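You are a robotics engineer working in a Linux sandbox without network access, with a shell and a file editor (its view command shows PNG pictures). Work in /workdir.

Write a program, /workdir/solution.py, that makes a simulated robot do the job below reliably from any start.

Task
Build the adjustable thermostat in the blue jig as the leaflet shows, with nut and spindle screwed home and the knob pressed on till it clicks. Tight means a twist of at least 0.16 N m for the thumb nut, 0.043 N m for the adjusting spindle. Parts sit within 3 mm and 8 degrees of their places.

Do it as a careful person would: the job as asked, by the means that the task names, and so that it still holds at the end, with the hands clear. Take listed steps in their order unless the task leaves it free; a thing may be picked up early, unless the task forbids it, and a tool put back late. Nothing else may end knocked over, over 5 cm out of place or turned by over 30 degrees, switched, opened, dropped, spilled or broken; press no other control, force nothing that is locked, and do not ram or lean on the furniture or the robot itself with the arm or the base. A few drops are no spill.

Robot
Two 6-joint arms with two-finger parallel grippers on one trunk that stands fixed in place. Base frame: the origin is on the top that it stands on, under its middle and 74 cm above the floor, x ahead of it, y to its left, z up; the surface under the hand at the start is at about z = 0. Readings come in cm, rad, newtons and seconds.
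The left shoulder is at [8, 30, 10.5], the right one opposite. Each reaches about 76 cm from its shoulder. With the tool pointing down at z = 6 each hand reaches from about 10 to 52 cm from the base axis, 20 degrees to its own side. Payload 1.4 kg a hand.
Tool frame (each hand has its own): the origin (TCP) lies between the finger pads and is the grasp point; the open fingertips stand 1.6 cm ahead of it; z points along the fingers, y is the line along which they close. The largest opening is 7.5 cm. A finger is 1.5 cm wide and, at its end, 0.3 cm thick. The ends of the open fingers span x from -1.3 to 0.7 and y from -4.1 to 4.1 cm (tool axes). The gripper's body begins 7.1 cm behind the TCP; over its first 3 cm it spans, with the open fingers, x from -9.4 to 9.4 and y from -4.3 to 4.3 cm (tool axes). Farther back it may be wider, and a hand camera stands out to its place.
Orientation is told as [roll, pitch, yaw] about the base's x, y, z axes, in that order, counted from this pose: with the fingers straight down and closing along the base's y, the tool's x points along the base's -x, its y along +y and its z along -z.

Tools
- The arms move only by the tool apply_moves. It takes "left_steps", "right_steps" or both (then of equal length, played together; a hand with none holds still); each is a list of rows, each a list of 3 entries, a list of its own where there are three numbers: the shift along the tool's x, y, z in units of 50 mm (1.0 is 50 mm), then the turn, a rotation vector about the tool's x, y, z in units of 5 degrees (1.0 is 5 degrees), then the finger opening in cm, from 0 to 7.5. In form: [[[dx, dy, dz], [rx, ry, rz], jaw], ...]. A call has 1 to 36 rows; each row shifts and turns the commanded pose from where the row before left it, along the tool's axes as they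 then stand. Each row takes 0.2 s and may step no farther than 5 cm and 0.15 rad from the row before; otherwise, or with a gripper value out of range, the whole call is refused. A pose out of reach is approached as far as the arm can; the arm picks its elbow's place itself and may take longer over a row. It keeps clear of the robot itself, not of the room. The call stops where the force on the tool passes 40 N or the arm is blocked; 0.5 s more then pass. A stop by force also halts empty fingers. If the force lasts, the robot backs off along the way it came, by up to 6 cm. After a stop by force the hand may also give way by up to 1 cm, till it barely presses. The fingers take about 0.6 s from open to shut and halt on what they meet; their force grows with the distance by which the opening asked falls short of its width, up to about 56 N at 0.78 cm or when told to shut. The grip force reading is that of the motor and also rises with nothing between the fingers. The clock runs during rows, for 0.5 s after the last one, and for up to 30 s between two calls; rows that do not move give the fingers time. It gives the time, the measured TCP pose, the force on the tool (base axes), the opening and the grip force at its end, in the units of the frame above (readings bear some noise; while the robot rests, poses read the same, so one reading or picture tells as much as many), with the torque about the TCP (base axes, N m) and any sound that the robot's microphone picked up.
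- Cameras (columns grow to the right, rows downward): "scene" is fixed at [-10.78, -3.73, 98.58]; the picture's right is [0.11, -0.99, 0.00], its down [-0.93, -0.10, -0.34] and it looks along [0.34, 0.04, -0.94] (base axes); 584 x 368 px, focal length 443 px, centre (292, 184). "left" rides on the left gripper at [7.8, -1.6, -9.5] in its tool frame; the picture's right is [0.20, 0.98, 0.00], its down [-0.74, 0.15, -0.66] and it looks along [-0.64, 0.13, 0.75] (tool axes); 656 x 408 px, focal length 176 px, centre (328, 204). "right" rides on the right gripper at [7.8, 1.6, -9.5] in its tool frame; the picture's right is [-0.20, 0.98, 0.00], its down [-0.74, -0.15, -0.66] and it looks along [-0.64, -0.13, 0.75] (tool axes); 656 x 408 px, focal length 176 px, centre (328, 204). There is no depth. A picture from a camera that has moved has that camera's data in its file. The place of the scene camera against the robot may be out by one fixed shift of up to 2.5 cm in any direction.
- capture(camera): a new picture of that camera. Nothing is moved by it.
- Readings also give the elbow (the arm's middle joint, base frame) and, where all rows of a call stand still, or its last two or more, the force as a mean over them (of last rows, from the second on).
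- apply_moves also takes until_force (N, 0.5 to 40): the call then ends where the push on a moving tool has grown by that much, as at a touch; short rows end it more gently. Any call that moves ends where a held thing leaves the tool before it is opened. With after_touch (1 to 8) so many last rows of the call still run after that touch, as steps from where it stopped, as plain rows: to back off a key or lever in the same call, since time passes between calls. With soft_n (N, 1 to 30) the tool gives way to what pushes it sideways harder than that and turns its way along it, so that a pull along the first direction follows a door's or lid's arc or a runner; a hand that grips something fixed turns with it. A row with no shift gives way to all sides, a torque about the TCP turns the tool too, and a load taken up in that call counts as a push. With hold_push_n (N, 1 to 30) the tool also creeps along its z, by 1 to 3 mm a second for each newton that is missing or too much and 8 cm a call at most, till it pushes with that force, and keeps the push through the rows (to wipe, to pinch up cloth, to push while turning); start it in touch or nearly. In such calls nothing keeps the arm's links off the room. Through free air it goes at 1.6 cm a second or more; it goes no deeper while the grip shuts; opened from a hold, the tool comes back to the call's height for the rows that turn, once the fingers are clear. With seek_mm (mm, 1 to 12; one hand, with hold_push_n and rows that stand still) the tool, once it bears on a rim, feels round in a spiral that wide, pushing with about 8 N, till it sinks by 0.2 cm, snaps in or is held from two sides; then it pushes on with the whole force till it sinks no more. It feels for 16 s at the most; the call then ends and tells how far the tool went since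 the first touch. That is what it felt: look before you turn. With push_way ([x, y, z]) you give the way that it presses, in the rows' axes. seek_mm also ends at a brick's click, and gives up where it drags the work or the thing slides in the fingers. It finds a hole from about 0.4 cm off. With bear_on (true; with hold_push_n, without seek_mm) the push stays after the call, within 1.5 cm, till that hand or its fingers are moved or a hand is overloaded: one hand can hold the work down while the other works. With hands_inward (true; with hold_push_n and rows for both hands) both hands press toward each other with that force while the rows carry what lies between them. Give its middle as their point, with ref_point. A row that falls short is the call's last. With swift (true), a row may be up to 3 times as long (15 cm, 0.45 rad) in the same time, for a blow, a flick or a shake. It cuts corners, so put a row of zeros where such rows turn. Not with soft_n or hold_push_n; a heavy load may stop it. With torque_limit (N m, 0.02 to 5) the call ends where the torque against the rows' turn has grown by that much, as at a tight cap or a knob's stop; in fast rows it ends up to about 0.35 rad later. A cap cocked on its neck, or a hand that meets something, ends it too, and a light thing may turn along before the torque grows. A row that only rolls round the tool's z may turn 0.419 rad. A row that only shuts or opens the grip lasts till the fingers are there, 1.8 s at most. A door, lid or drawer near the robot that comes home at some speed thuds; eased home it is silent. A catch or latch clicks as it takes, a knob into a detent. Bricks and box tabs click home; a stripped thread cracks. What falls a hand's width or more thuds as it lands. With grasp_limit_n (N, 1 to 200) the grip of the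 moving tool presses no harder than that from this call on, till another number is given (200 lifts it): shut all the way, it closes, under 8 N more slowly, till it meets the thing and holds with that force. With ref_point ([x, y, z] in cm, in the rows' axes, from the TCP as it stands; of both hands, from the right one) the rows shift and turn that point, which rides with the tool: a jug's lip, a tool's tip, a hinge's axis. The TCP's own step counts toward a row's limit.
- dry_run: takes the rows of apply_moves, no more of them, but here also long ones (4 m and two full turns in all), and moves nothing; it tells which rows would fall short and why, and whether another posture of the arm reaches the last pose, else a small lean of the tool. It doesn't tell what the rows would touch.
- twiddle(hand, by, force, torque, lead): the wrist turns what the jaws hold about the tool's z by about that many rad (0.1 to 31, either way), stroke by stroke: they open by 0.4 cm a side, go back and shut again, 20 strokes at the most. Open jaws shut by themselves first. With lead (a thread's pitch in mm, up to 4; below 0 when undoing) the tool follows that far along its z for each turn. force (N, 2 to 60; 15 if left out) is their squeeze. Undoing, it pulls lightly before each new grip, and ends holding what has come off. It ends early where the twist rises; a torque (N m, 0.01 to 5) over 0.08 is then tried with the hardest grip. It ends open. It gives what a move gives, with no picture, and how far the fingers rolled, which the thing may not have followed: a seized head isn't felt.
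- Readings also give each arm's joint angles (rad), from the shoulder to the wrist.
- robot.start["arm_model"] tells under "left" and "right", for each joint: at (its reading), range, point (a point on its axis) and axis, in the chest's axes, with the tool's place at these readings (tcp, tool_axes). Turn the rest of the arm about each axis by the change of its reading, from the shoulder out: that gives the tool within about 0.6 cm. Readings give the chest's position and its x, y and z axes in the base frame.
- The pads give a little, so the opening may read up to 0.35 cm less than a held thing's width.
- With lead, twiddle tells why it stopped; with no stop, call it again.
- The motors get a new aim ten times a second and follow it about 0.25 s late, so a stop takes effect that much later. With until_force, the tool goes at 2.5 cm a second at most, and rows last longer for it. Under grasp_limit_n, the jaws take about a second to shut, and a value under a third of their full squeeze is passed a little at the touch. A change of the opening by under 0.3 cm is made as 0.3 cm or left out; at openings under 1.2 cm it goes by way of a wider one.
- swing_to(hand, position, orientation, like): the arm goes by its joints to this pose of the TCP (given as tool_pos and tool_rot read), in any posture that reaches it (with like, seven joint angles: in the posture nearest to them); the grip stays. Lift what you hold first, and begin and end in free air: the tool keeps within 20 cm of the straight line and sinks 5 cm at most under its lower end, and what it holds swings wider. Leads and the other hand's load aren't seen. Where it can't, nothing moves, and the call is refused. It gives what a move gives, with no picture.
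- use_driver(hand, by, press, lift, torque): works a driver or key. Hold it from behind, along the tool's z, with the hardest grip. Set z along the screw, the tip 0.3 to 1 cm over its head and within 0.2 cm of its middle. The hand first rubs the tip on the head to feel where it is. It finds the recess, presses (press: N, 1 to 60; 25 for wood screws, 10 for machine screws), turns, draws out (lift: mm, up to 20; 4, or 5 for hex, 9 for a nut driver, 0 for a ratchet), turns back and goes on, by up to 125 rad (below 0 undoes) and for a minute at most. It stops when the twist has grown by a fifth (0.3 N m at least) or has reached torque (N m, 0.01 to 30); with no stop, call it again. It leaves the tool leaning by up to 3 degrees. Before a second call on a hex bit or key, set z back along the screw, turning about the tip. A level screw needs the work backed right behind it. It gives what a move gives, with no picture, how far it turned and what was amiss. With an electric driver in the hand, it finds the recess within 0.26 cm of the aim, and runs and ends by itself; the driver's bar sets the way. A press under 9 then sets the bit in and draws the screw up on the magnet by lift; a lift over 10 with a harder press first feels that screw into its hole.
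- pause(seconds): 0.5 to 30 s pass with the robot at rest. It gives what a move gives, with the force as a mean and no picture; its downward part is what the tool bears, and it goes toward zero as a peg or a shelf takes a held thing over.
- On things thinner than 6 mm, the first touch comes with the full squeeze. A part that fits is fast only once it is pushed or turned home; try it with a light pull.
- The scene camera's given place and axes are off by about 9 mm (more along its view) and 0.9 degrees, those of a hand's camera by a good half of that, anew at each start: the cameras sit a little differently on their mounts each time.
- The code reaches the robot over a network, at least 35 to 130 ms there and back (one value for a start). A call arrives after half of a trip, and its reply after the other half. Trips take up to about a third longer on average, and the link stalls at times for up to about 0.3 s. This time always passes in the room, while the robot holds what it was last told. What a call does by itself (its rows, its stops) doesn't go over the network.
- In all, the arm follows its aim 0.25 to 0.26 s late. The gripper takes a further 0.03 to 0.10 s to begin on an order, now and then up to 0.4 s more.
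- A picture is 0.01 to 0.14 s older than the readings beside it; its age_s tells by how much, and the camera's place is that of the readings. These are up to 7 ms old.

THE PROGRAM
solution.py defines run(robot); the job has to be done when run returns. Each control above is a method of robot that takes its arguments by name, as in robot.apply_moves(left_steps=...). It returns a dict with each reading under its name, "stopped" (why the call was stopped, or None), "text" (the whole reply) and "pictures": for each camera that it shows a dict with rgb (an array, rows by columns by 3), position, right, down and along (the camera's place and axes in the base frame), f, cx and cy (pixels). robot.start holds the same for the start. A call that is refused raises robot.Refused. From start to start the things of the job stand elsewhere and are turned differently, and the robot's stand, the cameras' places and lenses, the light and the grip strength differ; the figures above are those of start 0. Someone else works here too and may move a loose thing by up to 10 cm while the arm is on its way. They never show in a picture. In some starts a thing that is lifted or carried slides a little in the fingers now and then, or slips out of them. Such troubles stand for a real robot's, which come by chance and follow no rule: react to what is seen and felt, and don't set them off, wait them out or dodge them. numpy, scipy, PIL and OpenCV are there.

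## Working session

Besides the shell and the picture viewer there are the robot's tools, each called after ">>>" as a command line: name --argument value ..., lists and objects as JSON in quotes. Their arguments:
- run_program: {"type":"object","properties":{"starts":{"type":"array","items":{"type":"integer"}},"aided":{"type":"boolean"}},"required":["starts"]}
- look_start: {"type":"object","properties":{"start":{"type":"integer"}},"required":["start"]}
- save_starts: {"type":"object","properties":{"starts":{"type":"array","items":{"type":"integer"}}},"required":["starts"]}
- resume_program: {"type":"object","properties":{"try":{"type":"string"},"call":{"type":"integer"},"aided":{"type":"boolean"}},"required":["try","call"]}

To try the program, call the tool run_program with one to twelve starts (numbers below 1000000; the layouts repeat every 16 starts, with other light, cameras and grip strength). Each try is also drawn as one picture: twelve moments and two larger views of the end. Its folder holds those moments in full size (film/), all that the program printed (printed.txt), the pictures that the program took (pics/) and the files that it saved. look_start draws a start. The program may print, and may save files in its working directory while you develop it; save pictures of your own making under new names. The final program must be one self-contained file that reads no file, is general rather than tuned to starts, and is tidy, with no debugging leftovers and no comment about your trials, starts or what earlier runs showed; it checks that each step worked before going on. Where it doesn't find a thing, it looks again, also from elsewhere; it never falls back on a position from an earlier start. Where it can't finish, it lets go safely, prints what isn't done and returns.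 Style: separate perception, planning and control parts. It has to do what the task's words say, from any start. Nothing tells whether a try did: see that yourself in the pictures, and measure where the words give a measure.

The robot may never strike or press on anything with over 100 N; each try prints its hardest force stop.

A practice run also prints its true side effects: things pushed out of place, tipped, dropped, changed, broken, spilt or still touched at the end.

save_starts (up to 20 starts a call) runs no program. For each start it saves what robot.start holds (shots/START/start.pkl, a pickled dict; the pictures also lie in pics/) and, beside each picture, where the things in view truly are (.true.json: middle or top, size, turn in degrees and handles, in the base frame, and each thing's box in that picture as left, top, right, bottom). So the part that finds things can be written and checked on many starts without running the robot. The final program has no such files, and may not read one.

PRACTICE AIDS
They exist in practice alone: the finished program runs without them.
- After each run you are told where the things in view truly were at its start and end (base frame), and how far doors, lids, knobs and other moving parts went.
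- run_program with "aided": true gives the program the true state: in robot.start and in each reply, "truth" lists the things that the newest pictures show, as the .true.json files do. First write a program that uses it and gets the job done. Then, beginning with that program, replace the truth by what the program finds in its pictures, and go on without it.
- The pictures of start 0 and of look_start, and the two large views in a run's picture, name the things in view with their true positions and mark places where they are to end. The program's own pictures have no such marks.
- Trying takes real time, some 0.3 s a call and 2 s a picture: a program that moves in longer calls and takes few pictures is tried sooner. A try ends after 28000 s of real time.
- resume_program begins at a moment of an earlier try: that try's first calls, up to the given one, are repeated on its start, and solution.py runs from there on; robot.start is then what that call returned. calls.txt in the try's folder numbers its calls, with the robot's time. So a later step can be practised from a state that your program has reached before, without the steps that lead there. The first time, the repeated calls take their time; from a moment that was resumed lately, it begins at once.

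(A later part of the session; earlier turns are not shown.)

```bash
cd /workdir && cat src/f_arm.py src/g_scene.py
```

```text
from e_kinematics import *
# =============================================================================
# Control: moving the soft arms
# =============================================================================

# Friction holds each joint till its command lies some way off.  A command that goes past that
# dead zone for one row and comes back makes a fine step; a longer move is led by the drag.
DEAD_ZONE = np.array([11.0, 29.5, 21.4, 15.2, 18.0, 17.7]) * 1e-3
PULSE_GAIN = np.array([0.76, 0.89, 0.79, 0.59, 0.61, 0.6])
DRAG = np.array([8.5, 19.0, 13.0, 11.5, 13.0, 12.5]) * 1e-3
SAG = np.array([0.0, 2.5, 2.3, 0.0, 0.0, 0.0]) * 1e-3
SCATTER = np.array([2.5, 3.2, 2.8, 1.8, 1.8, 1.5]) * 1e-3
PLAY = np.array([1.5, 0.5, 0.5, 1.5, 1.8, 0.5]) * 1e-3
STIFFNESS = np.array([80.0, 80.0, 80.0, 10.0, 10.0, 10.0])      # N m for each rad
JOINT_SETS = np.array(list(itertools.product((0, 1), repeat=6)))[1:]

# What parts the true arm from the readings: joint offsets, flex per N m, the base's shift, tilt and backlash.
USUAL_FAULTS = np.r_[np.zeros(9), 0.01, 0.01, 0.01, np.zeros(6), 0.0022]
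FAULT_SPREAD = np.r_[np.full(6, 0.028), 0, 0.002, 0.003, 0.006, 0.006, 0.006, np.full(3, 0.3), 0.018, 0.018, 0.005, 0.001]
BASE_YAW, SHOULDER, WRIST_ROLL = np.eye(6)[[0, 1, 5]]
HAND_BALLS = np.array([(0, 0, 0, 2.6), (-1.2, 0, -2.5, 2.7), (-3, 0, -5, 3.4), (-4.4, 2, -8, 4.0), (-4.4, -2, -8, 4.0),
                       (-4.4, 0, -12.5, 4.3), (-4.4, 0, -16.6, 4.3), (8.4, 0, -10.4, 2.8), (3, 0, -13, 1.8)])
BALL_RADII = np.r_[HAND_BALLS[:, 3], 5.2, np.full(6, 4.0), np.full(5, 4.8), 7.0, 7.0]
OWN_BASE = slice(-7, None)
MAX_GAP = 7.5


class Setback(Exception):
    """A step did not work as planned."""


class Balk(Setback):
    """The robot would not go the way that it was told."""


@functools.cache
def hand_points(gap):
    """Points on the edges of a hand with its fingers so far apart (tool frame)."""
    fingers = [np.vstack([shape.edges[::4, :3], shape.pieces[0].corners]) + [0, side * gap / 2, 0]
               for shape, side in zip(FINGERS, (1, -1))]
    return np.vstack(fingers + [SHAPES[name].edges[:, :3] for name in ("palm", "stalk")])


class Arm:
    """One arm: where its hand truly is, and how to bring it elsewhere."""

    def __init__(self, rig, side):
        start, self.belief = rig.robot.start, rig.belief
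        self.rig, self.side = rig, side
        self.kinematics = Kinematics(start["arm_model"][side], start["chest position"])
        self.command = self._reading(start)
        self.q, self.jaw, self.load = self.kinematics.solve(self.command), MAX_GAP, None
        self.lag = 0.0      # where the base stands in its backlash, from -1 to 1
        self.dead_zone = np.array([DEAD_ZONE, DEAD_ZONE])
        self.faults = self.belief.reset(Numbers(USUAL_FAULTS), np.diag(FAULT_SPREAD ** 2))
        self.hand = self.belief.reset(Frame(self.hand_pose(self.q)), spread(0.1, 0.005))
        self.belief.mix(self.hand, 1.0, self.faults, self._fault_rates(self.q))
        mount = inverse(self.command) @ camera_pose(start["pictures"][side])
        self.camera = self.belief.reset(Frame(mount, self.hand), spread(0.4, 0.007))
        self.fingers = [Frame(np.eye(4), self.hand, shape, "finger") for shape in FINGERS]
        self.body = [Frame(np.eye(4), self.hand, SHAPES[name]) for name in ("palm", "stalk")]
        self.links = [Frame(np.eye(4), None, SHAPES["link"]) for _ in range(2)]
        self.foot = Frame(pose(self.kinematics.points[0] * [1, 1, 0]), None, SHAPES["foot"])
        self.absorb(start)

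    # ---- the true arm ----

    def _reading(self, reply):
        turned = Rotation.from_euler("xyz", reply[self.side + "_tool_rot"]).as_matrix()
        return pose(reply[self.side + "_tool_pos"], turned @ TOOL_DOWN)

    def _weight_torques(self, q):
        """What the weight of the links beyond each joint puts on it, in N m."""
        points, axes = self.kinematics.joints(q)
        hand = carry_all(self.kinematics.tool_pose(q), np.array([[-3.5, 0, -10.0]]))
        centres = np.concatenate([(points[..., 1:3, :] + points[..., 2:4, :]) / 2, points[..., 4:5, :], hand], -2)
        weights = np.array([0.12, 0.1, 0.05, 0.09]) * (np.arange(6)[:, None] < [2, 3, 4, 6])
        levers = weights @ centres - weights.sum(1)[:, None] * points
        return (np.cross(UP, levers) * axes).sum(-1)

    @property
    def backlash(self):
        return np.clip(self.faults.local[18], 0.001, 0.005)

    def _bend(self, q):
        faults = self.faults.local
        return faults[:6] + faults[6:12] * self._weight_torques(q) + faults[18] * self.lag * BASE_YAW

    def _base(self):
        foot = self.kinematics.points[0]
        return pose(foot + self.faults.local[12:15], self.faults.local[15:18]) @ pose(-foot)

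    def _fault_rates(self, q):
        """The hand's twist for each unit of each fault."""
        tool = self.kinematics.tool_pose(q + self._bend(q))
        joints = self.kinematics.jacobian(q + self._bend(q), tool[:3, 3])
        joints = np.kron(np.eye(2), tool[:3, :3].T) @ joints
        base = twist_rates(pose(-self.kinematics.points[0]) @ tool)
        return np.c_[joints, joints * self._weight_torques(q), base, joints[:, 0] * self.lag]

    def hand_pose(self, q):
        """Where the hand truly is at these joint readings."""
        return self._base() @ self.kinematics.tool_pose(q + self._bend(q))

    def posture(self, hand_poses):
        """Joint readings that put the hand there, and their margin."""
        true = self.kinematics.solve(inverse(self._base()) @ hand_poses)
        q = true - self._bend(true)
        return q, np.minimum(self.kinematics.margin(true), self.kinematics.margin(q))

    def balls(self, q):
        """Centres of balls of BALL_RADII that cover the whole arm."""
        points = self.kinematics.joints(q)[0]
        shares = np.linspace(0, 1, 6)[:, None]
        links = [points[..., j:j + 1, :] * (1 - shares) + points[..., j - 1:j, :] * shares for j in (3, 2)]
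        return np.concatenate([carry_all(self.hand_pose(q), HAND_BALLS[:, :3]), points[..., 4:5, :], links[0],
                               links[1][..., 1:, :], points[..., :1, :] - np.outer([0, 4], UP)], -2)

    @property
    def solids(self):
        return [*self.fingers, *self.body, *self.links, self.foot]

    def solids_at(self, hand):
        """The hand's solids and its load, were the hand at this pose."""
        riders = [*self.fingers, *self.body] + [self.load] * bool(self.load)
        return [Frame(hand @ rider.local, None, rider.shape) for rider in riders]

    def absorb(self, reply):
        """Follows a reading; the hand's own error fades as the posture changes."""
        q = self.kinematics.solve(self._reading(reply))
        step = np.abs(q - self.q)
        keep = np.exp(-np.linalg.norm(step) / 0.25)
        residue, before = twist_between(self.hand_pose(self.q), self.hand.local), self._fault_rates(self.q)
        self.lag = np.clip(self.lag - (q - self.q)[0] / self.backlash, -1, 1)
        self.q, self.hand.local, rates = q, self.hand_pose(q), self._fault_rates(q)
        self.hand.nudge(keep * residue)
        self.belief.mix(self.hand, keep, self.faults, rates - keep * before)
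        play = rates[:, :6] * np.minimum(0.7 * step, 1.3 * PLAY)
        self.belief.widen(self.hand, (1 - keep ** 2) * spread(0.1, 0.005) + play @ play.T + spread(0.004, 0.0004))
        self.gap = max(reply[self.side + "_finger_gap"], 0.0)
        for finger, side in zip(self.fingers, (1, -1)):
            finger.local = pose((0, side * self.gap / 2, 0))
        points = self.kinematics.joints(q)[0]
        for link, start, end in zip(self.links, points[1:3], points[2:4]):
            link.local = pose(start, unit(np.cross(UP, end - start)) * np.arccos(unit(end - start)[2]))

    def view(self):
        return View(self.rig.call("capture", camera=self.side)["pictures"][self.side], self.camera)

    # ---- moves ----

    def _rows(self, postures):
        poses = [self.command, *self.kinematics.tool_pose(np.array(postures))]
        twists = [twist_between(a, b) for a, b in zip(poses, poses[1:])]
        return [[(t[:3] / 5).tolist(), (np.degrees(t[3:]) / 5).tolist(), float(self.jaw)] for t in twists]

    def _send(self, postures, **options):
        """Commands these joint angles, one row each."""
        for first in range(0, len(postures), 36):
            batch = postures[first:first + 36]
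            reply = self.rig.move("apply_moves", **{self.side + "_steps": self._rows(batch)}, **options)
            self.command = self.kinematics.tool_pose(batch[-1])
            if reply["stopped"]:
                self.relax()
                raise Setback(f"the {self.side} arm was stopped: {reply['stopped']}")
            if "short" in reply["text"]:
                self.relax()
                raise Balk(f"the {self.side} arm fell short")
        return reply

    def relax(self):
        """Sets the command to where the arm is, so that it presses on nothing."""
        here = self.kinematics.tool_pose(self.q - SAG)
        self.rig.move("swing_to", hand=self.side, position=here[:3, 3].tolist(),
                      orientation=Rotation.from_matrix(here[:3, :3] @ TOOL_DOWN).as_euler("xyz").tolist(),
                      like=np.insert(self.q, 2, 0.0).tolist())
        self.command, self.dead_zone = here, np.array([DEAD_ZONE, DEAD_ZONE])

    def objection(self, postures):
        """What the robot itself has against going through these postures, if anything."""
        text = self.rig.call("dry_run", **{self.side + "_steps": self._rows(postures)})["text"]
        return text if "short" in text else ""

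    def may_take(self, posture):
        """Whether the robot lets the arm take this posture, whatever it has against the way there."""
        return " 12 (" not in self.objection(np.linspace(self.q, posture, 13)[1:])

    def glide(self, postures, pace=3.0):
        """Goes through the postures along straight lines in joint space, at most `pace` cm a row."""
        commands = []
        for start, end in zip([self.q, *postures], postures):
            line = self.kinematics.tool_pose(np.linspace(start, end, 9))
            length = np.linalg.norm(np.diff(line[:, :3, 3], axis=0), axis=1).max() * 8
            swing = np.linalg.norm(turn_of(np.swapaxes(line[:-1, :3, :3], 1, 2) @ line[1:, :3, :3]), axis=1).max() * 8
            count = int(1.25 * max(length / pace, swing / 0.1)) + 1
            shares = np.arange(1, count + 1) / count
            shares = shares - np.sin(2 * np.pi * shares) / (8 * np.pi)
            lead = DRAG * np.clip((end - start) / 0.002, -1, 1) - SAG
            commands += [start + share * (end - start) + lead for share in (*shares, 1.0)]
        self._send([*commands, commands[-1], postures[-1] - SAG])
        if len(commands) > 12:
            self.relax()

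    def led(self, postures):
        """Commands that take the arm through closely spaced postures, one row each."""
        return postures + DRAG * np.clip(np.gradient(postures, axis=0) / 0.002, -1, 1) - SAG

    def yielding(self, postures, point, force):
        """How far the joints give way in each posture under a downward push on the point."""
        return np.array([self.kinematics.jacobian(q, point)[2] * -force / 100 / STIFFNESS for q in postures])

    def trace(self, commands):
        """Follows the commands without a halt; gives the twist about the vertical at their end."""
        return self._send([*commands], swift=True)[self.side + "_wrist_torque"][2]

    def push(self, point, force, posture):
        """Bears down on a point with this force, which the joints yield about this posture."""
        now, goal = self.kinematics.solve(self.command), posture + self.yielding([posture], point, force)[0] - SAG
        self._send([*np.linspace(now, goal, 5)[1:], goal, goal])

    def _pulse(self, step):
        start, ways = self.q, ((step > 0).astype(int), np.arange(6))
        self._send([start + np.sign(step) * self.dead_zone[ways] + step / PULSE_GAIN - SAG, start + step - SAG])
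        lacking = np.clip(np.sign(step) * (start + step - self.q), -0.004, 0.004) / PULSE_GAIN
        self.dead_zone[ways] = np.clip(self.dead_zone[ways] + 0.3 * lacking, 0.6 * DEAD_ZONE, 1.45 * DEAD_ZONE)

    def _best_step(self, frame, axes, miss, tolerance):
        """The joint step, by as few joints as will do, that is likeliest to end within the tolerance."""
        rates = np.kron(np.eye(2), axes.T) @ self.kinematics.jacobian(self.q, frame.place) / tolerance[:, None]
        used, lacking = rates * JOINT_SETS[:, None, :], miss / tolerance
        normal = np.swapaxes(used, 1, 2) @ used + np.diag(1e-4 * (rates ** 2).sum(0) + 1e-6)
        steps = np.linalg.solve(normal, (lacking @ used)[..., None])[..., 0]
        left = np.abs(steps @ rates.T - lacking)
        scatter = np.sqrt(JOINT_SETS * (SCATTER ** 2 + (0.08 * steps) ** 2) @ rates.T ** 2 + 0.02)
        chance = np.log(ndtr((1 - left) / scatter) - ndtr((-1 - left) / scatter) + 1e-30).sum(1)
        return steps[(chance - 0.25 * (left ** 2).sum(1)).argmax()]

    def settle(self, frame, goal, tolerance, tries=8):
        """Brings a frame that rides on the hand to the goal, within a tolerance in the goal's axes."""
        for _ in range(tries):
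            miss = miss_of(frame, goal)
            if (np.abs(miss) < tolerance).all():
                return True
            step = self._best_step(frame, goal[:3, :3], miss, tolerance)
            step[0] += (step[0] != 0) * self.backlash * (np.sign(step[0]) + self.lag)
            if np.abs(step).max() < 0.025:
                self._pulse(step)
            else:
                self.glide([self.q + step], pace=0.6)
        return bool((np.abs(miss_of(frame, goal)) < tolerance).all())

    def open(self, gap):
        self.jaw = min(gap, MAX_GAP)
        self._send([self.q - SAG])

    def shut(self, force):
        self.jaw = 0.0
        self._send([self.q - SAG] * 3, grasp_limit_n=force)


def miss_of(frame, goal):
    """The shift and turn, in the goal's axes, that the frame lacks."""
    return -twist_between(goal, frame.world)


class Rig:
    """The robot with both its arms, which follow every reading."""

    def __init__(self, robot, belief):
        self.robot, self.belief, self.sounds = robot, belief, []
        self.arms = [Arm(self, side) for side in ("left", "right")]

    def call(self, control, **arguments):
        try:
            reply = getattr(self.robot, control)(**arguments)
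        except self.robot.Refused as refusal:
            raise Balk(f"the robot refused a move: {refusal}") from None
        if reply.get("heard"):
            self.sounds.append(str(reply["heard"]))
        return reply

    def move(self, control, **arguments):
        reply = self.call(control, **arguments)
        for arm in self.arms:
            arm.absorb(reply)
        return reply

    def other(self, arm):
        return self.arms[1 - self.arms.index(arm)]
from f_arm import *
from d_find import *
# =============================================================================
# Perception: the scene
# =============================================================================

SLIDE = np.array([0.4, 0.02, 0.3, 0.06, 0.18, 0.03])      # how a part may slide and turn between the pads


class Scene:
    """Everything that is known to be on the table, kept up to date from pictures."""

    def __init__(self, robot):
        self.belief = Belief()
        self.rig = Rig(robot, self.belief)
        self.fixtures, self.parts, self.leaflets = {}, [], []
        self.strangers = np.zeros(CELLS.shape[:2], bool)
        self.to_strangers = np.zeros(CELLS.shape[:2])      # till it has been seen, anything may stand anywhere
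        self.trunk = Frame(np.eye(4), None, SHAPES["trunk"])

    @property
    def things(self):
        return [*self.fixtures.values(), *self.parts]

    @property
    def robot_solids(self):
        return [self.trunk] + [solid for arm in self.rig.arms for solid in arm.solids]

    def add_part(self, name, where):
        part = Frame(where, None, SHAPES[name], name)
        self.parts.append(part)
        self.rest(part, where, 0.2, 0.07)
        if name not in (*ROUND, "tube", "bracket"):
            self.belief.widen(part, spread((0, 0, 0.03), (0.02, 0.02, 0)))
        return part

    def rest(self, part, where, shift, angle, parent=None):
        """Notes that the part lies level there, give or take so much sideways and about the vertical."""
        part.put(where, parent)
        spun = part.name in ROUND and tilt_of(where) < 0.5
        self.belief.reset(part, spread((shift, shift, 0.015), (0.004, 0.004, 1e-4 if spun else angle)), np.eye(3))

    # ---- following things ----

    def _fit(self, views, things, **options):
        sightings = []
        for view in views:
            back = inverse(view.camera.world)
            near = [thing for thing in things for middle in [carry(back, thing.middle)]
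                    if middle[2] > -thing.shape.radius and np.linalg.norm(middle) < 20 + 4 * thing.shape.radius]
            sightings.append((view, near or things[:3]))
        robot = self.robot_solids if not views[0].solids else []
        return Fit(self.belief, sightings, self.things + self.leaflets + robot, **options)

    def _fit_hands(self, views, things):
        """Fits the views to things at rest; a hand whose view does not match gets a second try with more doubt."""
        before, fixtures = self.belief.snapshot(), list(self.fixtures.values())
        fit = self._fit(views, things)
        astray = [contour.view.camera.parent for contour in fit.contours
                  for found, count in [contour.tally(fixtures)] if count > 50 and found < 0.65 * count]
        if astray:
            first = self.belief.snapshot()
            self.belief.restore(before)
            for hand in astray:
                self.belief.widen(hand, spread(0.4, 0.02))
            second = self._fit(views, things)
            if second.match(*fixtures) > fit.match(*fixtures) + 0.08:
                return second
            self.belief.restore(first)
        return fit

    def relocate(self, part, views, fit, pivot, doubt, lead=40):
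        """Moves the part to where it shows plainly better than in this fit, within a doubt about a pivot."""
        best, need = self.belief.snapshot(), fit.evidence(part) + lead
        for where in fit.rivals(part, pivot, doubt):
            part.put(where, part.parent)
            self.belief.reset(part, spread(0.03, 0.015))
            trial = self._fit(views, [part], only=[part])
            if trial.evidence(part) > need and trial.match(part, faint=True) > 0.66:
                best, need, fit = self.belief.snapshot(), trial.evidence(part), trial
        self.belief.restore(best)
        return fit

    def fit(self, views, wary=False):
        """Brings the belief in line with these views of the present moment: first the hands, then their loads.

        A load is suspected of having slid if it matches badly, or if one is `wary`."""
        loads = {arm.load: arm for arm in self.rig.arms if arm.load}
        fit = self._fit_hands(views, [thing for thing in self.things if thing not in loads])
        for part, arm in loads.items():
            held = self._fit(views, [part])
            if held.seen(part, faint=True) > 40 and (wary or held.match(part, faint=True) < 0.6):
                held = self.relocate(part, views, held, arm.hand.world @ pose((0.12, 0, TIP - 0.3)), SLIDE)
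            fit.contours += held.contours
        return fit

    def look(self, *arms, wary=False):
        return self.fit([arm.view() for arm in arms], wary)

    @staticmethod
    def shown(fit, part):
        return fit.match(part) / CLARITY.get(part.name, 1.0)

    def fit_fingers(self, arm):
        """Finds how the camera sits on its hand from the fingers' outline; tells whether that has worked."""
        view, before = arm.view(), self.belief.snapshot()
        offsets = np.random.default_rng(0).multivariate_normal(np.zeros(6), self.belief.of(arm.camera), 12)
        for offset in (np.zeros(6), *offsets):
            arm.camera.nudge(offset)
            if Fit(self.belief, [(view, arm.fingers)], arm.body).match(*arm.fingers) > 0.75:
                return True
            self.belief.restore(before)
        return False

    # ---- finding things ----

    def keep_view(self, arm):
        """A frozen view whose camera stays in the belief, so that it can be fitted later."""
        view = arm.view().freeze(self.robot_solids)
        self.belief.reset(view.camera, spread(0.0, 0.0))
        self.belief.mix(view.camera, 0.0, arm.hand, twist_rates(arm.camera.local))
        self.belief.mix(view.camera, 1.0, arm.camera, np.eye(6))
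        return view

    def frozen_views(self, *arms):
        views = [arm.view() for arm in arms]
        self.fit(views)
        return [view.freeze(self.robot_solids) for view in views]

    def still(self, arm):
        return Still(*self.frozen_views(arm), [*self.fixtures.values(), *self.leaflets])

    def measure(self, part, where, views):
        """Fits the part afresh to frozen views, starting from this pose."""
        self.rest(part, where, 0.04, 0.04, part.parent)
        lean = 0.06 if part.name == "pin" else 0.02
        self.belief.widen(part, spread((0, 0, 0.05), (lean, lean, 0)))
        return self._fit(views, [part])

    def find_scenery(self, views, least_match):
        """Finds the fixtures and the leaflets in kept views; the arms' faults come out with them."""
        fixtures = {name: Frame(np.eye(4), None, SHAPES[name], name) for name in LEVELS}
        for fixture in fixtures.values():
            self.belief.reset(fixture, spread((2, 2, 1e-3), (1e-4, 1e-4, 0.05)))
        before = self.belief.snapshot()
        for _ in range(4):
            found = find_fixtures([Still(view) for view in views])
            if len(found) < len(fixtures):
                break
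            self.belief.covariance = before[0].copy()
            for name, where in found.items():
                fixtures[name].put(where)
            fit = Fit(self.belief, [(view, list(fixtures.values())) for view in views])
            if min(fit.match(fixture) for fixture in fixtures.values()) > least_match:
                self.fixtures, self.leaflets = fixtures, find_leaflets([Still(view) for view in views])
                return True
        self.belief.restore(before)
        return False

    def identify(self, stills, name, attitudes, area, least_score):
        """Adds the part where the stills show it best; gives it, or None, and places that need a closer look."""
        for still in stills:
            still.blot_out(self.parts)
        places = resting_places(area, list(self.fixtures.values()), SHAPES[name].radius < 2)
        guesses = [Guess(score - 0.1 * at_cells(self.strangers, where[:3, 3]), where)
                   for score, where in guess_part(stills, name, attitudes, places, self.things + self.leaflets)]
        guesses.sort(key=lambda guess: -guess.score)
        if not guesses or guesses[0].score < least_score:
            return None, [guess.where for guess in guesses[:2] if guess.score > POSSIBLE]
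        best = guesses[0]
        rivals = [guess.where for guess in guesses[1:3] if guess.score > best.score - 0.12
                  and (name != "spacer" or np.linalg.norm(twist_between(guess.where, best.where)[:3]) < 2)]
        return self.add_part(name, best.where), [best.where, *rivals] if rivals or best.score < SURE else []

    def note_strangers(self, stills):
        for still in stills:
            still.blot_out(self.parts)
        self.strangers = find_strangers(stills, self.things + self.leaflets)
        self.to_strangers = distances_to(self.strangers)
```

```bash
cd /workdir && cat src/h_plan.py
```

```text
from g_scene import *
# =============================================================================
# Planning: grips, viewpoints and routes
# =============================================================================

Grip = collections.namedtuple("Grip", "hand width lean spare")
Transfer = collections.namedtuple("Transfer", "merit arm hold width goal")

ALONG, ACROSS, QUARTERS = (0, np.pi), (np.pi / 2, -np.pi / 2), np.arange(4) * np.pi / 2
ANY_TURN = np.arange(24) * np.pi / 12
# Where the pads may meet each part: x, z, how far the fingertips reach past that, the width, the hand's yaws.
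CONTACTS = {
    "bracket": [(STUD_X, 2.3, 0.8, 0.49, QUARTERS), (3.3, 2.1, 0.7, 1.2, ALONG), (3.3, 2.1, 0.7, 0.69, ACROSS)],
    "bimetal": [(x, 0.06, 0.38, 1.8, ALONG) for x in (-0.65, -0.45, -0.2, 0.3)],
    "copper": [(x, 0.06, 0.36, 1.8, ALONG) for x in (0.0, 0.3, 0.55)],
    "brass": [(x, 0.06, 0.36, 1.8, ALONG) for x in (0.15, 0.4, 0.65)],
    "bridge": [(x, 0.1, 0.55, 1.8, ALONG) for x in (2.2, 2.5, 2.8, 3.1, 3.4)],
    "tube": [(0, 1.55, 0.5, 0.85, (0,))], "pin": [(0, 1.0, 0.33, 0.4, (0,))],
    "spacer": [(0, 0.42, 0.33, 2.21, (0,))], "ring": [(0, 0.25, 0.25, 2.42, (0,))],
    "washer": [(0, 0.09, 0.15, 1.41, (0,))], "nut": [(0, 0.9, 0.45, 2.4, (0,))],
    "knob": [(0, 0.9, 0.6, 2.56, (0,))], "spindle": [(0, 2.5, 0.42, 1.8, (0,))],
}
# Poorer holds, for a part that lies where there is no room for the others.
SPARE_CONTACTS = {
    "bimetal": [(x, 0.06, 0.38, 1.38 - 0.054 * x, ALONG) for x in (1.9, 2.2, 2.5)] + [(0, 0.06, 0.12, 1.8, ALONG)],
    "copper": [(-2.3, 0.06, 0.4, 0.65, ALONG), (0.3, 0.06, 0.12, 1.8, ALONG)],
    "brass": [(-2.3, 0.06, 0.4, 0.81, ALONG), (0.4, 0.06, 0.12, 1.8, ALONG)],
    "bridge": [(x, 0.1, bite, 1.8, ALONG) for x, bite in ((2.2, 0.3), (3.4, 0.3), (2.8, 0.16))],
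}
PAD_PLACE = {"nut": 0.0, "spindle": 0.0, "knob": 0.0, "pin": 0.4, "tube": 0.25}      # along the tool's x
PARKED = np.array([0.0, -0.5, 2.2, 0.05, np.pi / 2, 0.0])
LEANS = (0.0, 0.17, -0.17, 0.35, -0.35, 0.52, -0.52)
STEEP_LEANS = tuple(sign * np.pi / 36 * k for k in range(9, 15) for sign in (1, -1))
FLAT_LEANS = tuple(sign * np.pi / 2 + lean for lean in LEANS for sign in (1, -1))
SPARE_GAP = 0.8       # how much wider than a part the fingers open
ROUTE_MARGIN = 1.5
ARM_MARGIN = 2.5      # how much more room the arms leave each other
STRANGER_HEIGHT = 9.5       # how tall things are taken to be that do not belong to the kit


def raised(poses, height):
    return pose(height * UP) @ poses


def turns_of(name):
    """The turns about its axis that leave a part as it was."""
    return ANY_TURN if name in ROUND else QUARTERS if name == "tube" else np.zeros(1)


def finger_room(points, gap):
    """How near points in the tool frame come to the fingers."""
    return min(shape.distance(points - [0, side * gap / 2, 0], 1.0).min(initial=1.0)
               for shape, side in zip(FINGERS, (1, -1)))


def in_sight(solids, eye, points):
    """Which of the points none of the solids hides from the eye."""
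    return first_hits(solids, eye, unit(points - eye))[0] > np.linalg.norm(points - eye, axis=1) - 0.12


@functools.cache
def grips_for(name, leans):
    """Hand poses in the part's frame at which the fingers meet nothing but the contact."""
    grips = []
    for contact, lean in itertools.product(CONTACTS[name] + SPARE_CONTACTS.get(name, []), leans):
        x, z, bite, width, yaws = contact
        to_low_corner = 0.0 if name == "spindle" else -0.35 * np.clip(lean / 0.3, -1, 1)
        on_pad = np.clip(PAD_PLACE.get(name, 0.12) + to_low_corner, TIP_FAR + 0.25, TIP_NEAR - 0.32)
        for yaw in yaws:
            hand = pose((x, 0, z), turn(yaw * UP) @ turn((0, lean, 0)) @ TOOL_DOWN)
            hand = hand @ pose((-on_pad, 0, bite - TIP))
            if finger_room(carry(inverse(hand), SHAPES[name].edges[:, :3]), width + 0.1) > 0:
                grips.append(Grip(hand, width, lean, contact in SPARE_CONTACTS.get(name, [])))
    return grips


class Planner:
    """Finds postures and routes that keep the arms clear of the table, its things and each other."""

    def __init__(self, scene):
        self.scene, self.random = scene, np.random.default_rng(1)
        self.whim = 0.0      # how far chance sways the choice of a grip, so that one that failed is not kept to

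    # ---- room ----

    def _gaps(self, points, things, within):
        """Each point's distance from the table and the things, up to a limit."""
        flat = points.reshape(-1, 3)
        beside, above = at_cells(self.scene.to_strangers, flat), flat[:, 2] - STRANGER_HEIGHT
        gaps = np.minimum(np.minimum(flat[:, 2], within), np.hypot(beside, np.maximum(above, 0)) - 0.5)
        tree = cKDTree(flat, balanced_tree=False, compact_nodes=False)
        for thing in things:
            near = tree.query_ball_point(thing.middle, thing.shape.radius + within)
            if near:
                gaps[near] = np.minimum(gaps[near], thing.shape.distance(carry(inverse(thing.world), flat[near]), within))
        return gaps.reshape(points.shape[:-1])

    def _arm_room(self, arm, postures, company=None):
        """The room around the arm's links, with the other arm as it is or in each posture of `company`."""
        balls, other = arm.balls(postures), self.scene.rig.other(arm)
        hand, links = slice(len(HAND_BALLS) + 1), slice(len(HAND_BALLS), OWN_BASE.start)

        def apart(first, first_radii, second, second_radii):
            distance = np.linalg.norm(first[..., :, None, :] - second[..., None, :, :], axis=-1)
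            return (distance - first_radii[:, None] - second_radii).min((-1, -2))
        return np.min([(self._gaps(balls[..., links, :], self.scene.leaflets, 8.0) - BALL_RADII[links]).min(-1),
                       (np.linalg.norm(balls[..., :2], axis=-1) - BALL_RADII).min(-1) - 4.0,
                       apart(balls[..., hand, :], BALL_RADII[hand], balls[..., OWN_BASE, :], BALL_RADII[OWN_BASE]),
                       *(apart(balls, BALL_RADII + ARM_MARGIN, other.balls(q), BALL_RADII) for q in company or [other.q])], axis=0)

    def _things(self, but=None):
        held = [arm.load for arm in self.scene.rig.arms]
        return [thing for thing in self.scene.things + self.scene.leaflets if thing is not but and thing not in held]

    def room(self, arm, postures):
        """The room around the arm, its hand and its load in each posture."""
        points = hand_points(np.ceil(arm.gap * 2) / 2)[::2]
        if arm.load:
            points = np.vstack([points, carry(arm.load.local, arm.load.shape.edges[::12, :3])])
        gaps = self._gaps(carry_all(arm.hand_pose(postures), points), self._things(), 2 * ROUTE_MARGIN)
        return np.minimum(gaps.min(-1), self._arm_room(arm, postures))

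    def _hand_room(self, hand, width, things):
        """The room around a hand at work, shut and open; parts of it that are far from the tips need more."""
        gaps = (round(width, 1), round(width + SPARE_GAP, 1))
        points = np.vstack([hand_points(gap) for gap in gaps])
        outer = (self._gaps(carry(hand, points), things, 2.0) - 0.06 * (TIP - points[:, 2])).min()
        near = [carry(inverse(hand) @ thing.world, thing.shape.edges[::2, :3]) for thing in things
                if np.linalg.norm(thing.middle - hand[:3, 3]) < thing.shape.radius + 7]
        return min(outer, *(finger_room(np.vstack(near), gap) for gap in gaps)) if near else outer

    # ---- grips ----

    @staticmethod
    def _is_allowed(arm, hand):
        """Whether the robot lets the hand work there, with some play towards the arm's own foot."""
        nearer = pose(0.8 * unit((arm.foot.place - hand[:3, 3]) * [1, 1, 0]) - 0.4 * UP) @ hand
        return arm.may_take(arm.posture(nearer)[0])

    def stance(self, arm, grip, part, places, rise):
        """The best of the part's poses to work at with this grip, as (merit, pose), or None."""
        hands, things, best = places @ grip.hand, self._things(part), None
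        postures, margins = arm.posture(np.array([hands, raised(hands, rise)]))
        level = np.abs(hands[:, 2, 1]) < 0.1 + (tilt_of(places[0]) < 1)
        usable = np.flatnonzero((margins.min(0) > 0.045) & level & (hands[:, 2, 2] < -0.3))
        if not len(usable):
            return None
        room = self._arm_room(arm, postures, [PARKED]).min(0)
        ease = np.minimum(margins.min(0), 0.3) - 0.04 * np.abs(postures[0, :, 5]) + 0.08 * np.minimum(room - 4.0, 0)
        ease -= self.whim * self.random.random(len(ease))
        for k in sorted(usable, key=lambda k: -ease[k]):
            if room[k] < -2.5 or (best and ease[k] + 0.8 < best[0] + 0.02):
                continue
            touching, hovering = (self._hand_room(raised(hands[k], lift), grip.width, things) for lift in (0.0, 0.5))
            sights = carry(places[k], part.shape.edges[::8, :3])
            seen = in_sight(things, carry(hands[k], arm.camera.local[:3, 3]) - 3.0 * UP, sights).mean()
            merit = ease[k] + 1.5 * min(touching, 0.2) + min(hovering, 0.5) - 1.5 * (1 - seen)
            if touching > -0.11 and hovering > 0.12 and (best is None or merit > best[0]):
                if room[k] > 5.5 or self._is_allowed(arm, hands[k]):
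                    best = (merit, places[k])
        return best

    def transfer(self, part, start, goal, rise):
        """The best way to take the part from its start to the goal in one grip, or None."""
        turns = np.array([pose(rotation=angle) for angle in turns_of(part.name)])
        lying = sum(tilt_of(where) > 1 for where in (start, goal))
        leans, best = (LEANS, STEEP_LEANS, FLAT_LEANS)[lying], None
        for grip, arm in itertools.product(grips_for(part.name, leans), self.scene.rig.arms):
            awkward = 0.8 * abs(abs(grip.lean) - lying * np.pi / 4) + 0.8 * grip.spare
            if best and 2.2 - awkward < best.merit:
                continue
            pick = self.stance(arm, grip, part, start @ turns, 2.0)
            place = pick and self.stance(arm, grip, part, goal @ turns, rise)
            if place and (best is None or pick[0] + place[0] - awkward > best.merit):
                spin = inverse(start) @ pick[1]
                best = Transfer(pick[0] + place[0] - awkward, arm, spin @ grip.hand, grip.width, place[1] @ inverse(spin))
        return best

    def free_spots(self, part, attitude, near):
        """Poses of the part on the open table, roughly in the order of their distance from a point."""
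        rest = stencil(part.name, attitude).rest
        rest = pose(-carry(rest, part.shape.middle) * [1, 1, 0]) @ rest
        taken = footprint([*self._things(part), self.scene.trunk]) | (self.scene.to_strangers < 3)
        cells = CELLS[~grown(taken, part.shape.radius + 2.5) & (CELLS[..., 0] > 10) & (CELLS[..., 0] < 45)]
        order = np.argsort(np.linalg.norm(cells - near[:2], axis=1) * self.random.uniform(1, 4, len(cells)))
        return (pose((*cell, 0), self.random.uniform(-np.pi, np.pi)) @ rest for cell in cells[order[:40]])

    def relay(self, part, goal, rise):
        """A transfer to a spot on the table from which a second one reaches the goal, or None."""
        attitude, options = "lying" if tilt_of(part.world) > 1 else "upright", []
        for spot in self.free_spots(part, attitude, (2 * goal[:3, 3] + part.place) / 3):
            second = self.transfer(part, spot, goal, rise)
            first = second and self.transfer(part, part.world, spot, 2.0)
            if first:
                options.append((first.merit + 2 * second.merit, first))
            if len(options) > 2:
                break
        return max(options, key=lambda option: option[0])[1] if options else None

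    def stroke(self, hand):
        """The arm that can best roll round this upright hand's axis, and the hand's turns in a clockwise stroke."""
        options = []
        for arm in self.scene.rig.arms:
            outward = hand[:2, 3] - arm.foot.place[:2]
            angles = yaw_of(hand @ pose(rotation=TOOL_DOWN)) - np.arctan2(*outward[::-1]) + np.linspace(-1.9, 1.9, 17)
            turns = np.array([pose(rotation=angle) for angle in angles])
            margins = arm.posture(np.array([hand @ turns, raised(hand @ turns, 1.0)]))[1].min(0)
            options.append((np.minimum(margins, 0.3).sum() - 10 * (margins.min() < 0.04), arm, turns))
        return max(options, key=lambda option: option[0])[1:]

    # ---- viewpoints ----

    def viewpoint(self, arm, sights, distances, elevations, merit=None, company=()):
        """A route to a posture from which the arm's camera sees these points well, or None.

        `company` are poses that the other hand is going to take meanwhile."""
        count, uniform, target, other = 12000, self.random.uniform, sights.mean(0), self.scene.rig.other(arm)
        azimuth, elevation = uniform(-np.pi, np.pi, count), uniform(*elevations, count)
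        towards = np.c_[np.cos(elevation) * np.cos(azimuth), np.cos(elevation) * np.sin(azimuth), np.sin(elevation)]
        eyes = target + towards * uniform(*distances, count)[:, None]
        leans = Rotation.from_rotvec(self.random.normal(0, 0.45, (count, 3)) * [1, 1, 0]).as_matrix()
        cameras = np.tile(np.eye(4), (count, 1, 1))
        cameras[:, :3, :3] = leans @ turns_about(UP, uniform(-np.pi, np.pi, count)) @ TOOL_DOWN @ arm.camera.local[:3, :3]
        cameras[:, :3, 3] = eyes
        x, y, depth = np.einsum("na,nab->bn", target - eyes, cameras[:, :3, :3])
        postures, margins = arm.posture(cameras @ inverse(arm.camera.local))
        framed = (np.abs(x) < 1.2 * depth) & (np.abs(y) < 0.75 * depth)
        past_hand = (y < -0.4 * depth) | (np.abs(x) > (0.75 + 0.04 * arm.gap) * depth + 0.55 * y)
        usable = np.flatnonzero(framed & past_hand & (margins > 0.06))
        worth = -0.05 * np.linalg.norm(eyes - target, axis=1) - 0.03 * depth - 0.08 * np.abs(postures - arm.q).max(1)
        worth = worth + (merit(towards) if merit else 0)
        theirs = [other.q] + [other.posture(hand)[0] for hand in company]
        usable = usable[self._arm_room(arm, postures[usable], theirs) > ROUTE_MARGIN]
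        usable = usable[np.argsort(-worth[usable])[:400]]
        usable = usable[self.room(arm, postures[usable]) > ROUTE_MARGIN][:60] if len(usable) else usable
        standing = self._things() + [self.scene.trunk, *other.links, other.foot]
        moments = [standing + other.solids_at(hand) for hand in company or [other.hand.world]]
        for k in usable:
            local, own = carry(inverse(cameras[k]), sights), arm.solids_at(cameras[k] @ inverse(arm.camera.local))
            shown = (np.abs(local[:, :2]) < [1.6, 1.0] * local[:, 2:]).all(1) & in_sight(own, eyes[k], sights)
            worth[k] += 3.0 * np.mean([shown & in_sight(solids, eyes[k], sights) for solids in moments])
        for k in usable[np.argsort(-worth[usable])[:8]]:
            if "no clear posture" not in arm.objection(postures[k:k + 1]):
                route = self.route(arm, postures[k], 15)
                if route:
                    return route
        return None

    # ---- routes ----

    def _is_clear(self, arm, stations, margin):
        legs = [np.linspace(a, b, int(np.abs(b - a) @ [45, 45, 35, 25, 20, 12] / 2.0) + 2) for a, b in zip(stations, stations[1:])]
        postures = np.vstack(legs)
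        tips = arm.hand_pose(postures)[:, :3, 3]
        room, needed = self.room(arm, postures), margin
        for end in (0, -1):
            spare = min(0.7 * room[end], room[end] - 0.1) - 0.3 * (ROUTE_MARGIN - margin)
            needed = np.minimum(needed, spare + 0.1 * margin * np.linalg.norm(tips - tips[end], axis=1))
        ease = arm.kinematics.margin(postures)
        if (room < needed).any() or ease.min() < min(ease[0], ease[-1], 0.03) - 0.01:
            return False
        return not arm.objection(postures[np.linspace(1, len(postures) - 1, 24).astype(int)])

    def route(self, arm, goal, tries=150, margin=ROUTE_MARGIN):
        """Postures that lead the arm to the goal posture: straight, over the top, or by a random way."""
        start, back, limits = arm.q, -SHOULDER, arm.kinematics.range
        ways = [[start + back * lift] * (lift > 0) + [goal + back * sink] * (sink > 0)
                for lift, sink in itertools.product((0, 0.12, 0.25, 0.45), repeat=2)]
        ways.sort(key=lambda way: np.linalg.norm(np.diff([start, *way, goal], axis=0), axis=1).sum())
        for size in np.linspace(0.15, 0.7, tries):
            lift, sink = self.random.choice((0.1, 0.25), 2)
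            between = (start + goal) / 2 + back * 0.4 + self.random.normal(0, size, 6)
            ways.append([start + back * lift, np.clip(between, limits[:, 0] + 0.15, limits[:, 1] - 0.15), goal + back * sink])
        for way in ways:
            route = [*(np.clip(q, limits[:, 0] + 0.05, limits[:, 1] - 0.05) for q in way), goal]
            if self._is_clear(arm, [start, *route], margin):
                return route
        return None

    def way_out(self, arm):
        """A nearby posture with more room, which the arm reaches without coming nearer to anything; or None."""
        steps = self.random.normal(0, 0.07, (120, 1, 6)) * [1, 1, 1, 1.5, 1.5, 1]
        postures = arm.q + steps * np.array([0.0, 0.3, 0.65, 1.0])[:, None]
        room = np.minimum(self.room(arm, postures), 20 * arm.kinematics.margin(postures))
        for k in np.argsort(-room[:, -1])[:15]:
            if room[k].min() > room[k, 0] - 0.1 and not arm.objection(postures[k, 1:]):
                return postures[k, -1]
        return None
```

```bash
cd /workdir && sed -n 1,300p src/i_job.py
```

```text
from h_plan import *
# =============================================================================
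# Planning: the job, step by step
# =============================================================================

# Each part goes over or into the mouth of a guide.  Heights count from the bracket's foot: that of the
# part's seat, that at which it is let go, and that at which it is clear of everything.
Step = collections.namedtuple("Step", "name guide mouth seat release clear")
STUD, SLEEVE, SHAFT = (STUD_X, 0, STUD_TOP), (0, 0, 2.08), (0, 0, 4.68)
STEPS = (Step("bracket", "jig", (0, 0, 2.19), 0.0, 0.0, 0.3),
         Step("bimetal", "bracket", STUD, 0.5, 0.95, 4.2),
         Step("pin", "bimetal", (CUP_X, 0, CUP_TOP), 0.67, 0.72, 2.8),
         Step("tube", "bracket", STUD, 0.64, 1.4, 4.2),
         Step("spacer", "tube", SLEEVE, 0.62, 1.5, 4.2),
         Step("copper", "tube", SLEEVE, 1.24, 1.68, 4.2),
         Step("spacer", "tube", SLEEVE, 1.36, 1.85, 4.2),
         Step("brass", "tube", SLEEVE, 1.98, 2.35, 4.2),
         Step("spacer", "tube", SLEEVE, 2.1, 2.28, 4.2),
         Step("bridge", "bracket", STUD, 2.76, 2.9, 4.2),
         Step("washer", "bracket", STUD, 2.94, 3.4, 4.2),
         Step("nut", "bracket", STUD, 3.58, 3.7, 4.2),
         Step("spindle", "bridge", (BUSH_X, 0, BUSH_TOP), 3.0, 3.05, 4.3),
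         Step("ring", "spindle", SHAFT, 5.47, 6.05, 7.2),
         Step("knob", "spindle", SHAFT, 5.87, 6.7, 7.2))
YAW_AIM = {"bracket": 0.007, "bridge": 0.012, "bimetal": 0.012, "copper": 0.02, "brass": 0.02, "tube": 0.025}
SEEN_SEATED = {"washer": 0.43, "knob": 0.5}      # the share of its edges that shows a part on its seat, if not 0.62
OFF_SEAT = np.array([0.2, 0.2, 0.4, 0.2, 0.2, 0.15])      # how a part may hang on its guide
ASIDE = 0.05 * np.array([(0, 0), (0, 0), (1, 0), (-1, 0), (0, 1), (0, -1)])      # aims, one try after the other

# A thread's pitch, the height of its part when home, that of the fingertips over the part's foot, the grip,
# and the twist in N m to be read.  The grip slips before the thread can strip.
Thread = collections.namedtuple("Thread", "pitch home bite grip twist")
THREADS = {"nut": Thread(0.08, 3.1, 0.5, 40.0, 0.25), "spindle": Thread(0.1, 2.48, 2.22, 26.0, 0.08)}
HOLD_DOWN = 6.0      # keeps the bracket in its pocket against the twist

OVERVIEWS = np.array([(0.45, -0.44, 1.33, 1.39, np.pi / 2, 1.72), (0.18, -0.37, 1.89, 1.42, np.pi / 2, 0.63),
                      (0.14, -0.53, 1.92, 1.39, np.pi / 2, -1.0), (-0.5, -0.44, 1.5, 1.39, np.pi / 2, 0.0)])
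GRIP_FORCE = 20.0
ROUGH = np.array([0.12, 0.12, 0.15, 0.03, 0.03, 0.03])
GRIPPING = np.array([0.06, 0.03, 0.05, 0.015, 0.025, 0.025])


class Mishap(Setback):
    """The load has to be gripped anew."""


class Failure(Exception):
    """The job cannot be finished."""


class Job:
    def __init__(self, robot):
        self.scene = Scene(robot)
        self.rig, self.belief, self.planner = self.scene.rig, self.scene.belief, Planner(self.scene)
        self.stack, self.last_seen, self.source = [], {}, None

    # ---- getting about ----

    def go(self, arm, posture):
        for margin in ROUTE_MARGIN * np.array([1.0, 1.0, 0.6, 0.3]):
            route = self.planner.route(arm, posture, margin=margin)
            with contextlib.suppress(Balk):
                if route:
                    return arm.glide(route)
                way_out = self.planner.way_out(arm)
                if way_out is not None:
                    arm.glide([way_out], pace=1.5)
        raise Setback(f"there is no clear way for the {arm.side} arm")

    def park(self, *arms):
        for arm in sorted(arms, key=lambda arm: -arm.hand.place[2]):
            if np.abs(arm.q - PARKED).max() > 0.1:
                self.go(arm, PARKED)

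    def go_over(self, arm, hand, heights):
        """Takes the hand to the first of these heights over the pose that is in easy reach."""
        postures, margins = arm.posture(np.array([raised(hand, height) for height in heights]))
        self.go(arm, postures[np.argmax(np.minimum(margins, 0.06))])

    def go_and_see(self, arm, sights, distances, elevations, **wishes):
        """Takes the arm's camera to where it sees these points, if it can."""
        for _ in range(2):
            route = self.planner.viewpoint(arm, sights, distances, elevations, **wishes)
            with contextlib.suppress(Balk):
                if route:
                    arm.glide(route)
                    return True
        return False

    def rise(self, arm, height):
        """Lifts the hand straight up, at first in fine steps."""
        start = arm.hand.world
        for lift in (0.35, 0.8):
            arm.settle(arm.hand, raised(start, lift), np.array([0.06, 0.06, 0.2, 0.03, 0.03, 0.03]), 2)
        postures, margins = arm.posture(np.array([raised(start, lift) for lift in np.linspace(0.8, height, 6)]))
        arm.glide([arm.q + postures[max(0, (margins > 0.04).sum() - 1)] - postures[0]], pace=1.0)

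    def servo(self, arm, frame, goal, tolerance, watchers, tries=4):
        """Moves and looks in turn till the frame is seen to be at the goal."""
        for _ in range(tries):
            arm.settle(frame, goal(), tolerance)
            self.scene.look(*watchers)
            if (np.abs(miss_of(frame, goal())) < 1.4 * tolerance).all():
                return True
        return False

    # ---- getting to know the table ----

    def calibrate(self, arm):
        """Measures the camera's mount with the fingers held up against the wall."""
        arm.relax()
        arm.glide([arm.q - 0.35 * SHOULDER, PARKED])
        for roll in (0.0, 0.5, -0.5):
            arm.glide([PARKED + roll * WRIST_ROLL])
            fitted = 0
            for gap in (MAX_GAP, 4.0, 1.3):
                arm.open(gap)
                fitted += self.scene.fit_fingers(arm)
            if fitted > 1:
                return
        raise Setback(f"the {arm.side} camera does not show its fingers")

    def set_up(self):
        for arm in self.rig.arms:
            self.calibrate(arm)
        views = []
        for swing, least_match in ((0.0, 0.8), (-0.2, 0.72), (0.15, 0.64), (-0.1, 0.56)):
            for arm in self.rig.arms:
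                for posture in OVERVIEWS:
                    arm.glide([posture + swing * BASE_YAW])
                    views.append(self.scene.keep_view(arm))
                arm.glide([PARKED])
            if self.scene.find_scenery(views, least_match):
                return
        raise Setback("the jig, the board and the rack are not to be seen")

    def open_table(self):
        """The cells in which a part may lie within reach."""
        feet = [arm.foot for arm in self.rig.arms]
        in_reach = np.any([around(foot.place, 54.0) for foot in feet], axis=0)
        standing = footprint([*feet, self.scene.trunk]) | grown(footprint(self.scene.leaflets), 1.5)
        return in_reach & (CELLS[..., 0] > -3) & (CELLS[..., 0] < FAR_EDGE) & ~standing

    def survey(self, area, sharpness, distances, elevations):
        """Takes stills till they show the area with so many pixels to the cm, as far as the arms get."""
        stills, points, lacking = [], at_level(CELLS, 1.0), area.copy()
        (left, right), across, few = self.rig.arms, CELLS[..., 1], min(10 / CELL ** 2, 0.2 * area.sum())
        for arm, share in ((left, across > -4), (right, across < 12), (left, across > -12)):
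            while (lacking & share).any():
                crowd = cv2.GaussianBlur(np.float32(lacking & share), (0, 0), 5 / CELL) * (lacking & share)
                middle = CELLS[np.unravel_index(crowd.argmax(), crowd.shape)]
                sights = points[lacking & around(middle, 12.0)]
                if len(sights) <= few:
                    break
                share = share & ~around(middle, 6.0)
                self.park(self.rig.other(arm))
                if self.go_and_see(arm, sights[::len(sights) // 40 + 1], distances, elevations):
                    stills.append(self.scene.still(arm))
                    lacking &= stills[-1].sample(points)[1] < sharpness
        return stills

    def find_parts(self, names, area, attitudes, least_score):
        """Looks for these parts in the area, and more closely where it is in doubt."""
        self.park(*self.rig.arms)
        known = self.scene.to_strangers
        self.scene.to_strangers = known * ~area
        try:
            stills = self.survey(area, 6.0, (18, 27), (0.9, 1.4))
        finally:
            self.scene.to_strangers = known
        for tries_left in (2, 1, 0):
            results = [(name, *self.scene.identify(stills, name, attitudes(name), area, least_score))
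                       for name in sorted(names, key=BY_SIZE.index)]
            if not self.stack and len(names) > 1:
                self.scene.note_strangers(stills)
            doubtful = [result for result in results if result[2] and tries_left]
            for name, _, doubts in doubtful:
                for where in doubts:
                    stills += self.survey(around(carry(where, SHAPES[name].middle), 2.0), 8.0, (13, 18), (0.75, 1.15))
            names = [name for name, _, _ in doubtful]
            for part in filter(None, (part for _, part, _ in doubtful)):
                self.scene.parts.remove(part)

    def take_stock(self):
        area = self.open_table() & around(self.scene.fixtures["jig"].place - (0, 8, 0), 40.0)
        self.find_parts([step.name for step in STEPS], area, lambda name: ["lying" if name == "spindle" else "upright"], LIKELY)

    def loose(self, name):
        return next((part for part in self.scene.parts if part.name == name and part not in self.stack), None)

    def lose(self, part):
        """Notes that the part is no longer where it was believed to be."""
        self.scene.parts.remove(part)
        self.last_seen[part.name] = part.place

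    def search(self, name, radius, least_score):
        """Looks for a part that has gone astray around the place where it was last."""
        count, middle = len(self.scene.parts), self.last_seen.get(name, self.foot[:3, 3])
        self.find_parts([name], self.open_table() & around(middle, radius), attitudes_of, least_score)
        return self.scene.parts[-1] if len(self.scene.parts) > count else None

    def locate(self, name):
        """The loose part of this name, searched for farther and farther if need be."""
        part = self.loose(name)
        for radius, least_score in ((13.0, LIKELY + 0.1), (100.0, LIKELY), (20.0, LIKELY - 0.1)):
            part = part or self.search(name, radius, least_score)
        if not part:
            raise Failure(f"the {name} is nowhere to be seen")
        return part

    # ---- places in the thermostat ----

    def guide(self, step):
        return next(thing for thing in (self.scene.fixtures["jig"], *self.stack) if thing.name == step.guide)

    @property
    def foot(self):
        """The pose of the bracket, or of its place in the jig."""
        return self.stack[0].world if self.stack else self.scene.fixtures["jig"].world @ pose(JIG_FLOOR * UP)

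    def mouth(self, step):
        """Where the guide's mouth is, in the bracket's axes."""
        return carry(inverse(self.foot) @ self.guide(step).world, step.mouth)

    def on_guide(self, step, height, aligned=False):
        """The pose of the step's part at this height; `aligned` turns it like the square tube."""
        yaw = wrap(yaw_of(inverse(self.foot) @ self.guide(step).world), np.pi / 2) if step.guide == "tube" else 0.0
        return self.foot @ pose((*self.mouth(step)[:2], height), yaw * aligned)

    def height_of(self, part):
        return carry(inverse(self.foot), part.place)[2]

    # ---- handling ----

    def pick(self, part, way):
        arm, tip = way.arm, Frame(pose(TIP * UP), way.arm.hand)
        arm.open(way.width + SPARE_GAP)
        self.go_over(arm, part.world @ way.hold, (4.0, 3.0, 2.0))
        self.belief.widen(part, spread((0.1, 0.1, 0), 0), np.eye(3))
        if part.parent is None and self.scene.shown(self.scene.look(arm), part) < 0.45:
            self.lose(part)
            raise Setback(f"the {part.name} is not where it was")
        for height, tolerance in ((1.6, ROUGH), (0.7, ROUGH * [1, 0.5, 1, 1, 1, 1]), (0.0, GRIPPING)):
            self.servo(arm, tip, lambda: raised(part.world @ way.hold @ tip.local, height), tolerance, [arm], 3)
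        arm.shut(GRIP_FORCE)
        if abs(arm.gap - way.width + 0.1) > min(0.3, 0.45 * way.width):
            self.lose(part)
            raise Setback(f"the fingers missed the {part.name}")
        self.source = None if part.parent else part.world
        self.take(arm, part, way.hold)
        self.scene.look(arm)
        self.rise(arm, 3.0 if self.source is not None else 5.0)

    def take(self, arm, part, hold):
        """Notes that the part is in the hand, which has squared it up between the pads."""
        twist = twist_between(hold, inverse(part.world) @ arm.hand.world) * [1, 0, 1, 1, 1, 0]
        part.parent, part.local, arm.load = arm.hand, inverse(hold @ pose(twist[:3], twist[3:])), part
        self.belief.reset(part, spread((0.08, 0.02, 0.06), (0.03, 0.03, 0.015)), arm.hand.world[:3, :3])

    def check_load(self, arm, watchers):
        """Measures anew how the load sits in the fingers."""
        part = arm.load
        self.belief.widen(part, spread((0.03, 0.01, 0.03), (0.01, 0.015, 0.005)), arm.hand.world[:3, :3])
        fit = self.scene.look(*watchers, wary=True)
        if arm.gap < 0.12 or (fit.seen(part, faint=True) > 60 and fit.match(part, faint=True) < 0.42):
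            raise Mishap(f"the {part.name} is not in the fingers as it was")

    def set_down(self, arm, goal):
        """Lays the load down at this pose."""
        part = arm.load
        self.go_over(arm, goal @ inverse(part.local), (3.0, 2.0))
        with contextlib.suppress(Mishap):
            self.check_load(arm, [arm])
        for height in (1.2, 0.5, 0.05):
            self.servo(arm, part, lambda: raised(goal, height), np.array([0.05, 0.05, 0.07, 0.04, 0.04, 0.08]), [arm], 2)
        self.let_go(arm, raised(part.world, goal[2, 3] - part.place[2]), 0.15)
        self.rise(arm, 3.0 + part.shape.box[1, 2] / 2)
        self.scene.look(arm)

    def let_go(self, arm, where, doubt, parent=None):
        arm.open(arm.gap + 0.7)
        self.scene.rest(arm.load, where, doubt, doubt, parent)
        self.belief.widen(arm.load, spread((0, 0, 0.05), (0.02, 0.02, 0)))
        arm.load = None

    def watch(self, arm, sights, hands):
        """Brings the other hand's camera to where it sees these points from the side, while the arm works."""
        other, along = self.rig.other(arm), unit((arm.camera.place - sights.mean(0)) * [1, 1, 0])
        for distances in ((10, 22), (20, 32)):
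            if self.go_and_see(other, sights, distances, (0.12, 0.9), company=hands,
                               merit=lambda towards: -0.8 * (towards @ along) ** 2 - 0.4 * towards[:, 2]):
                return [arm, other]
        return [arm]

    def loosen(self, part):
        """Allows for what a touch may have shifted."""
        self.belief.widen(part, spread(0.02, 0.01))
        for thing in self.stack:
            play = 0.03 if thing.name == "tube" else 0.02 if thing is self.stack[-1] else 0.005
            self.belief.widen(thing, spread((0.015, 0.015, 0.004), (0.006, 0.004, play * (thing.name not in ROUND))))
```

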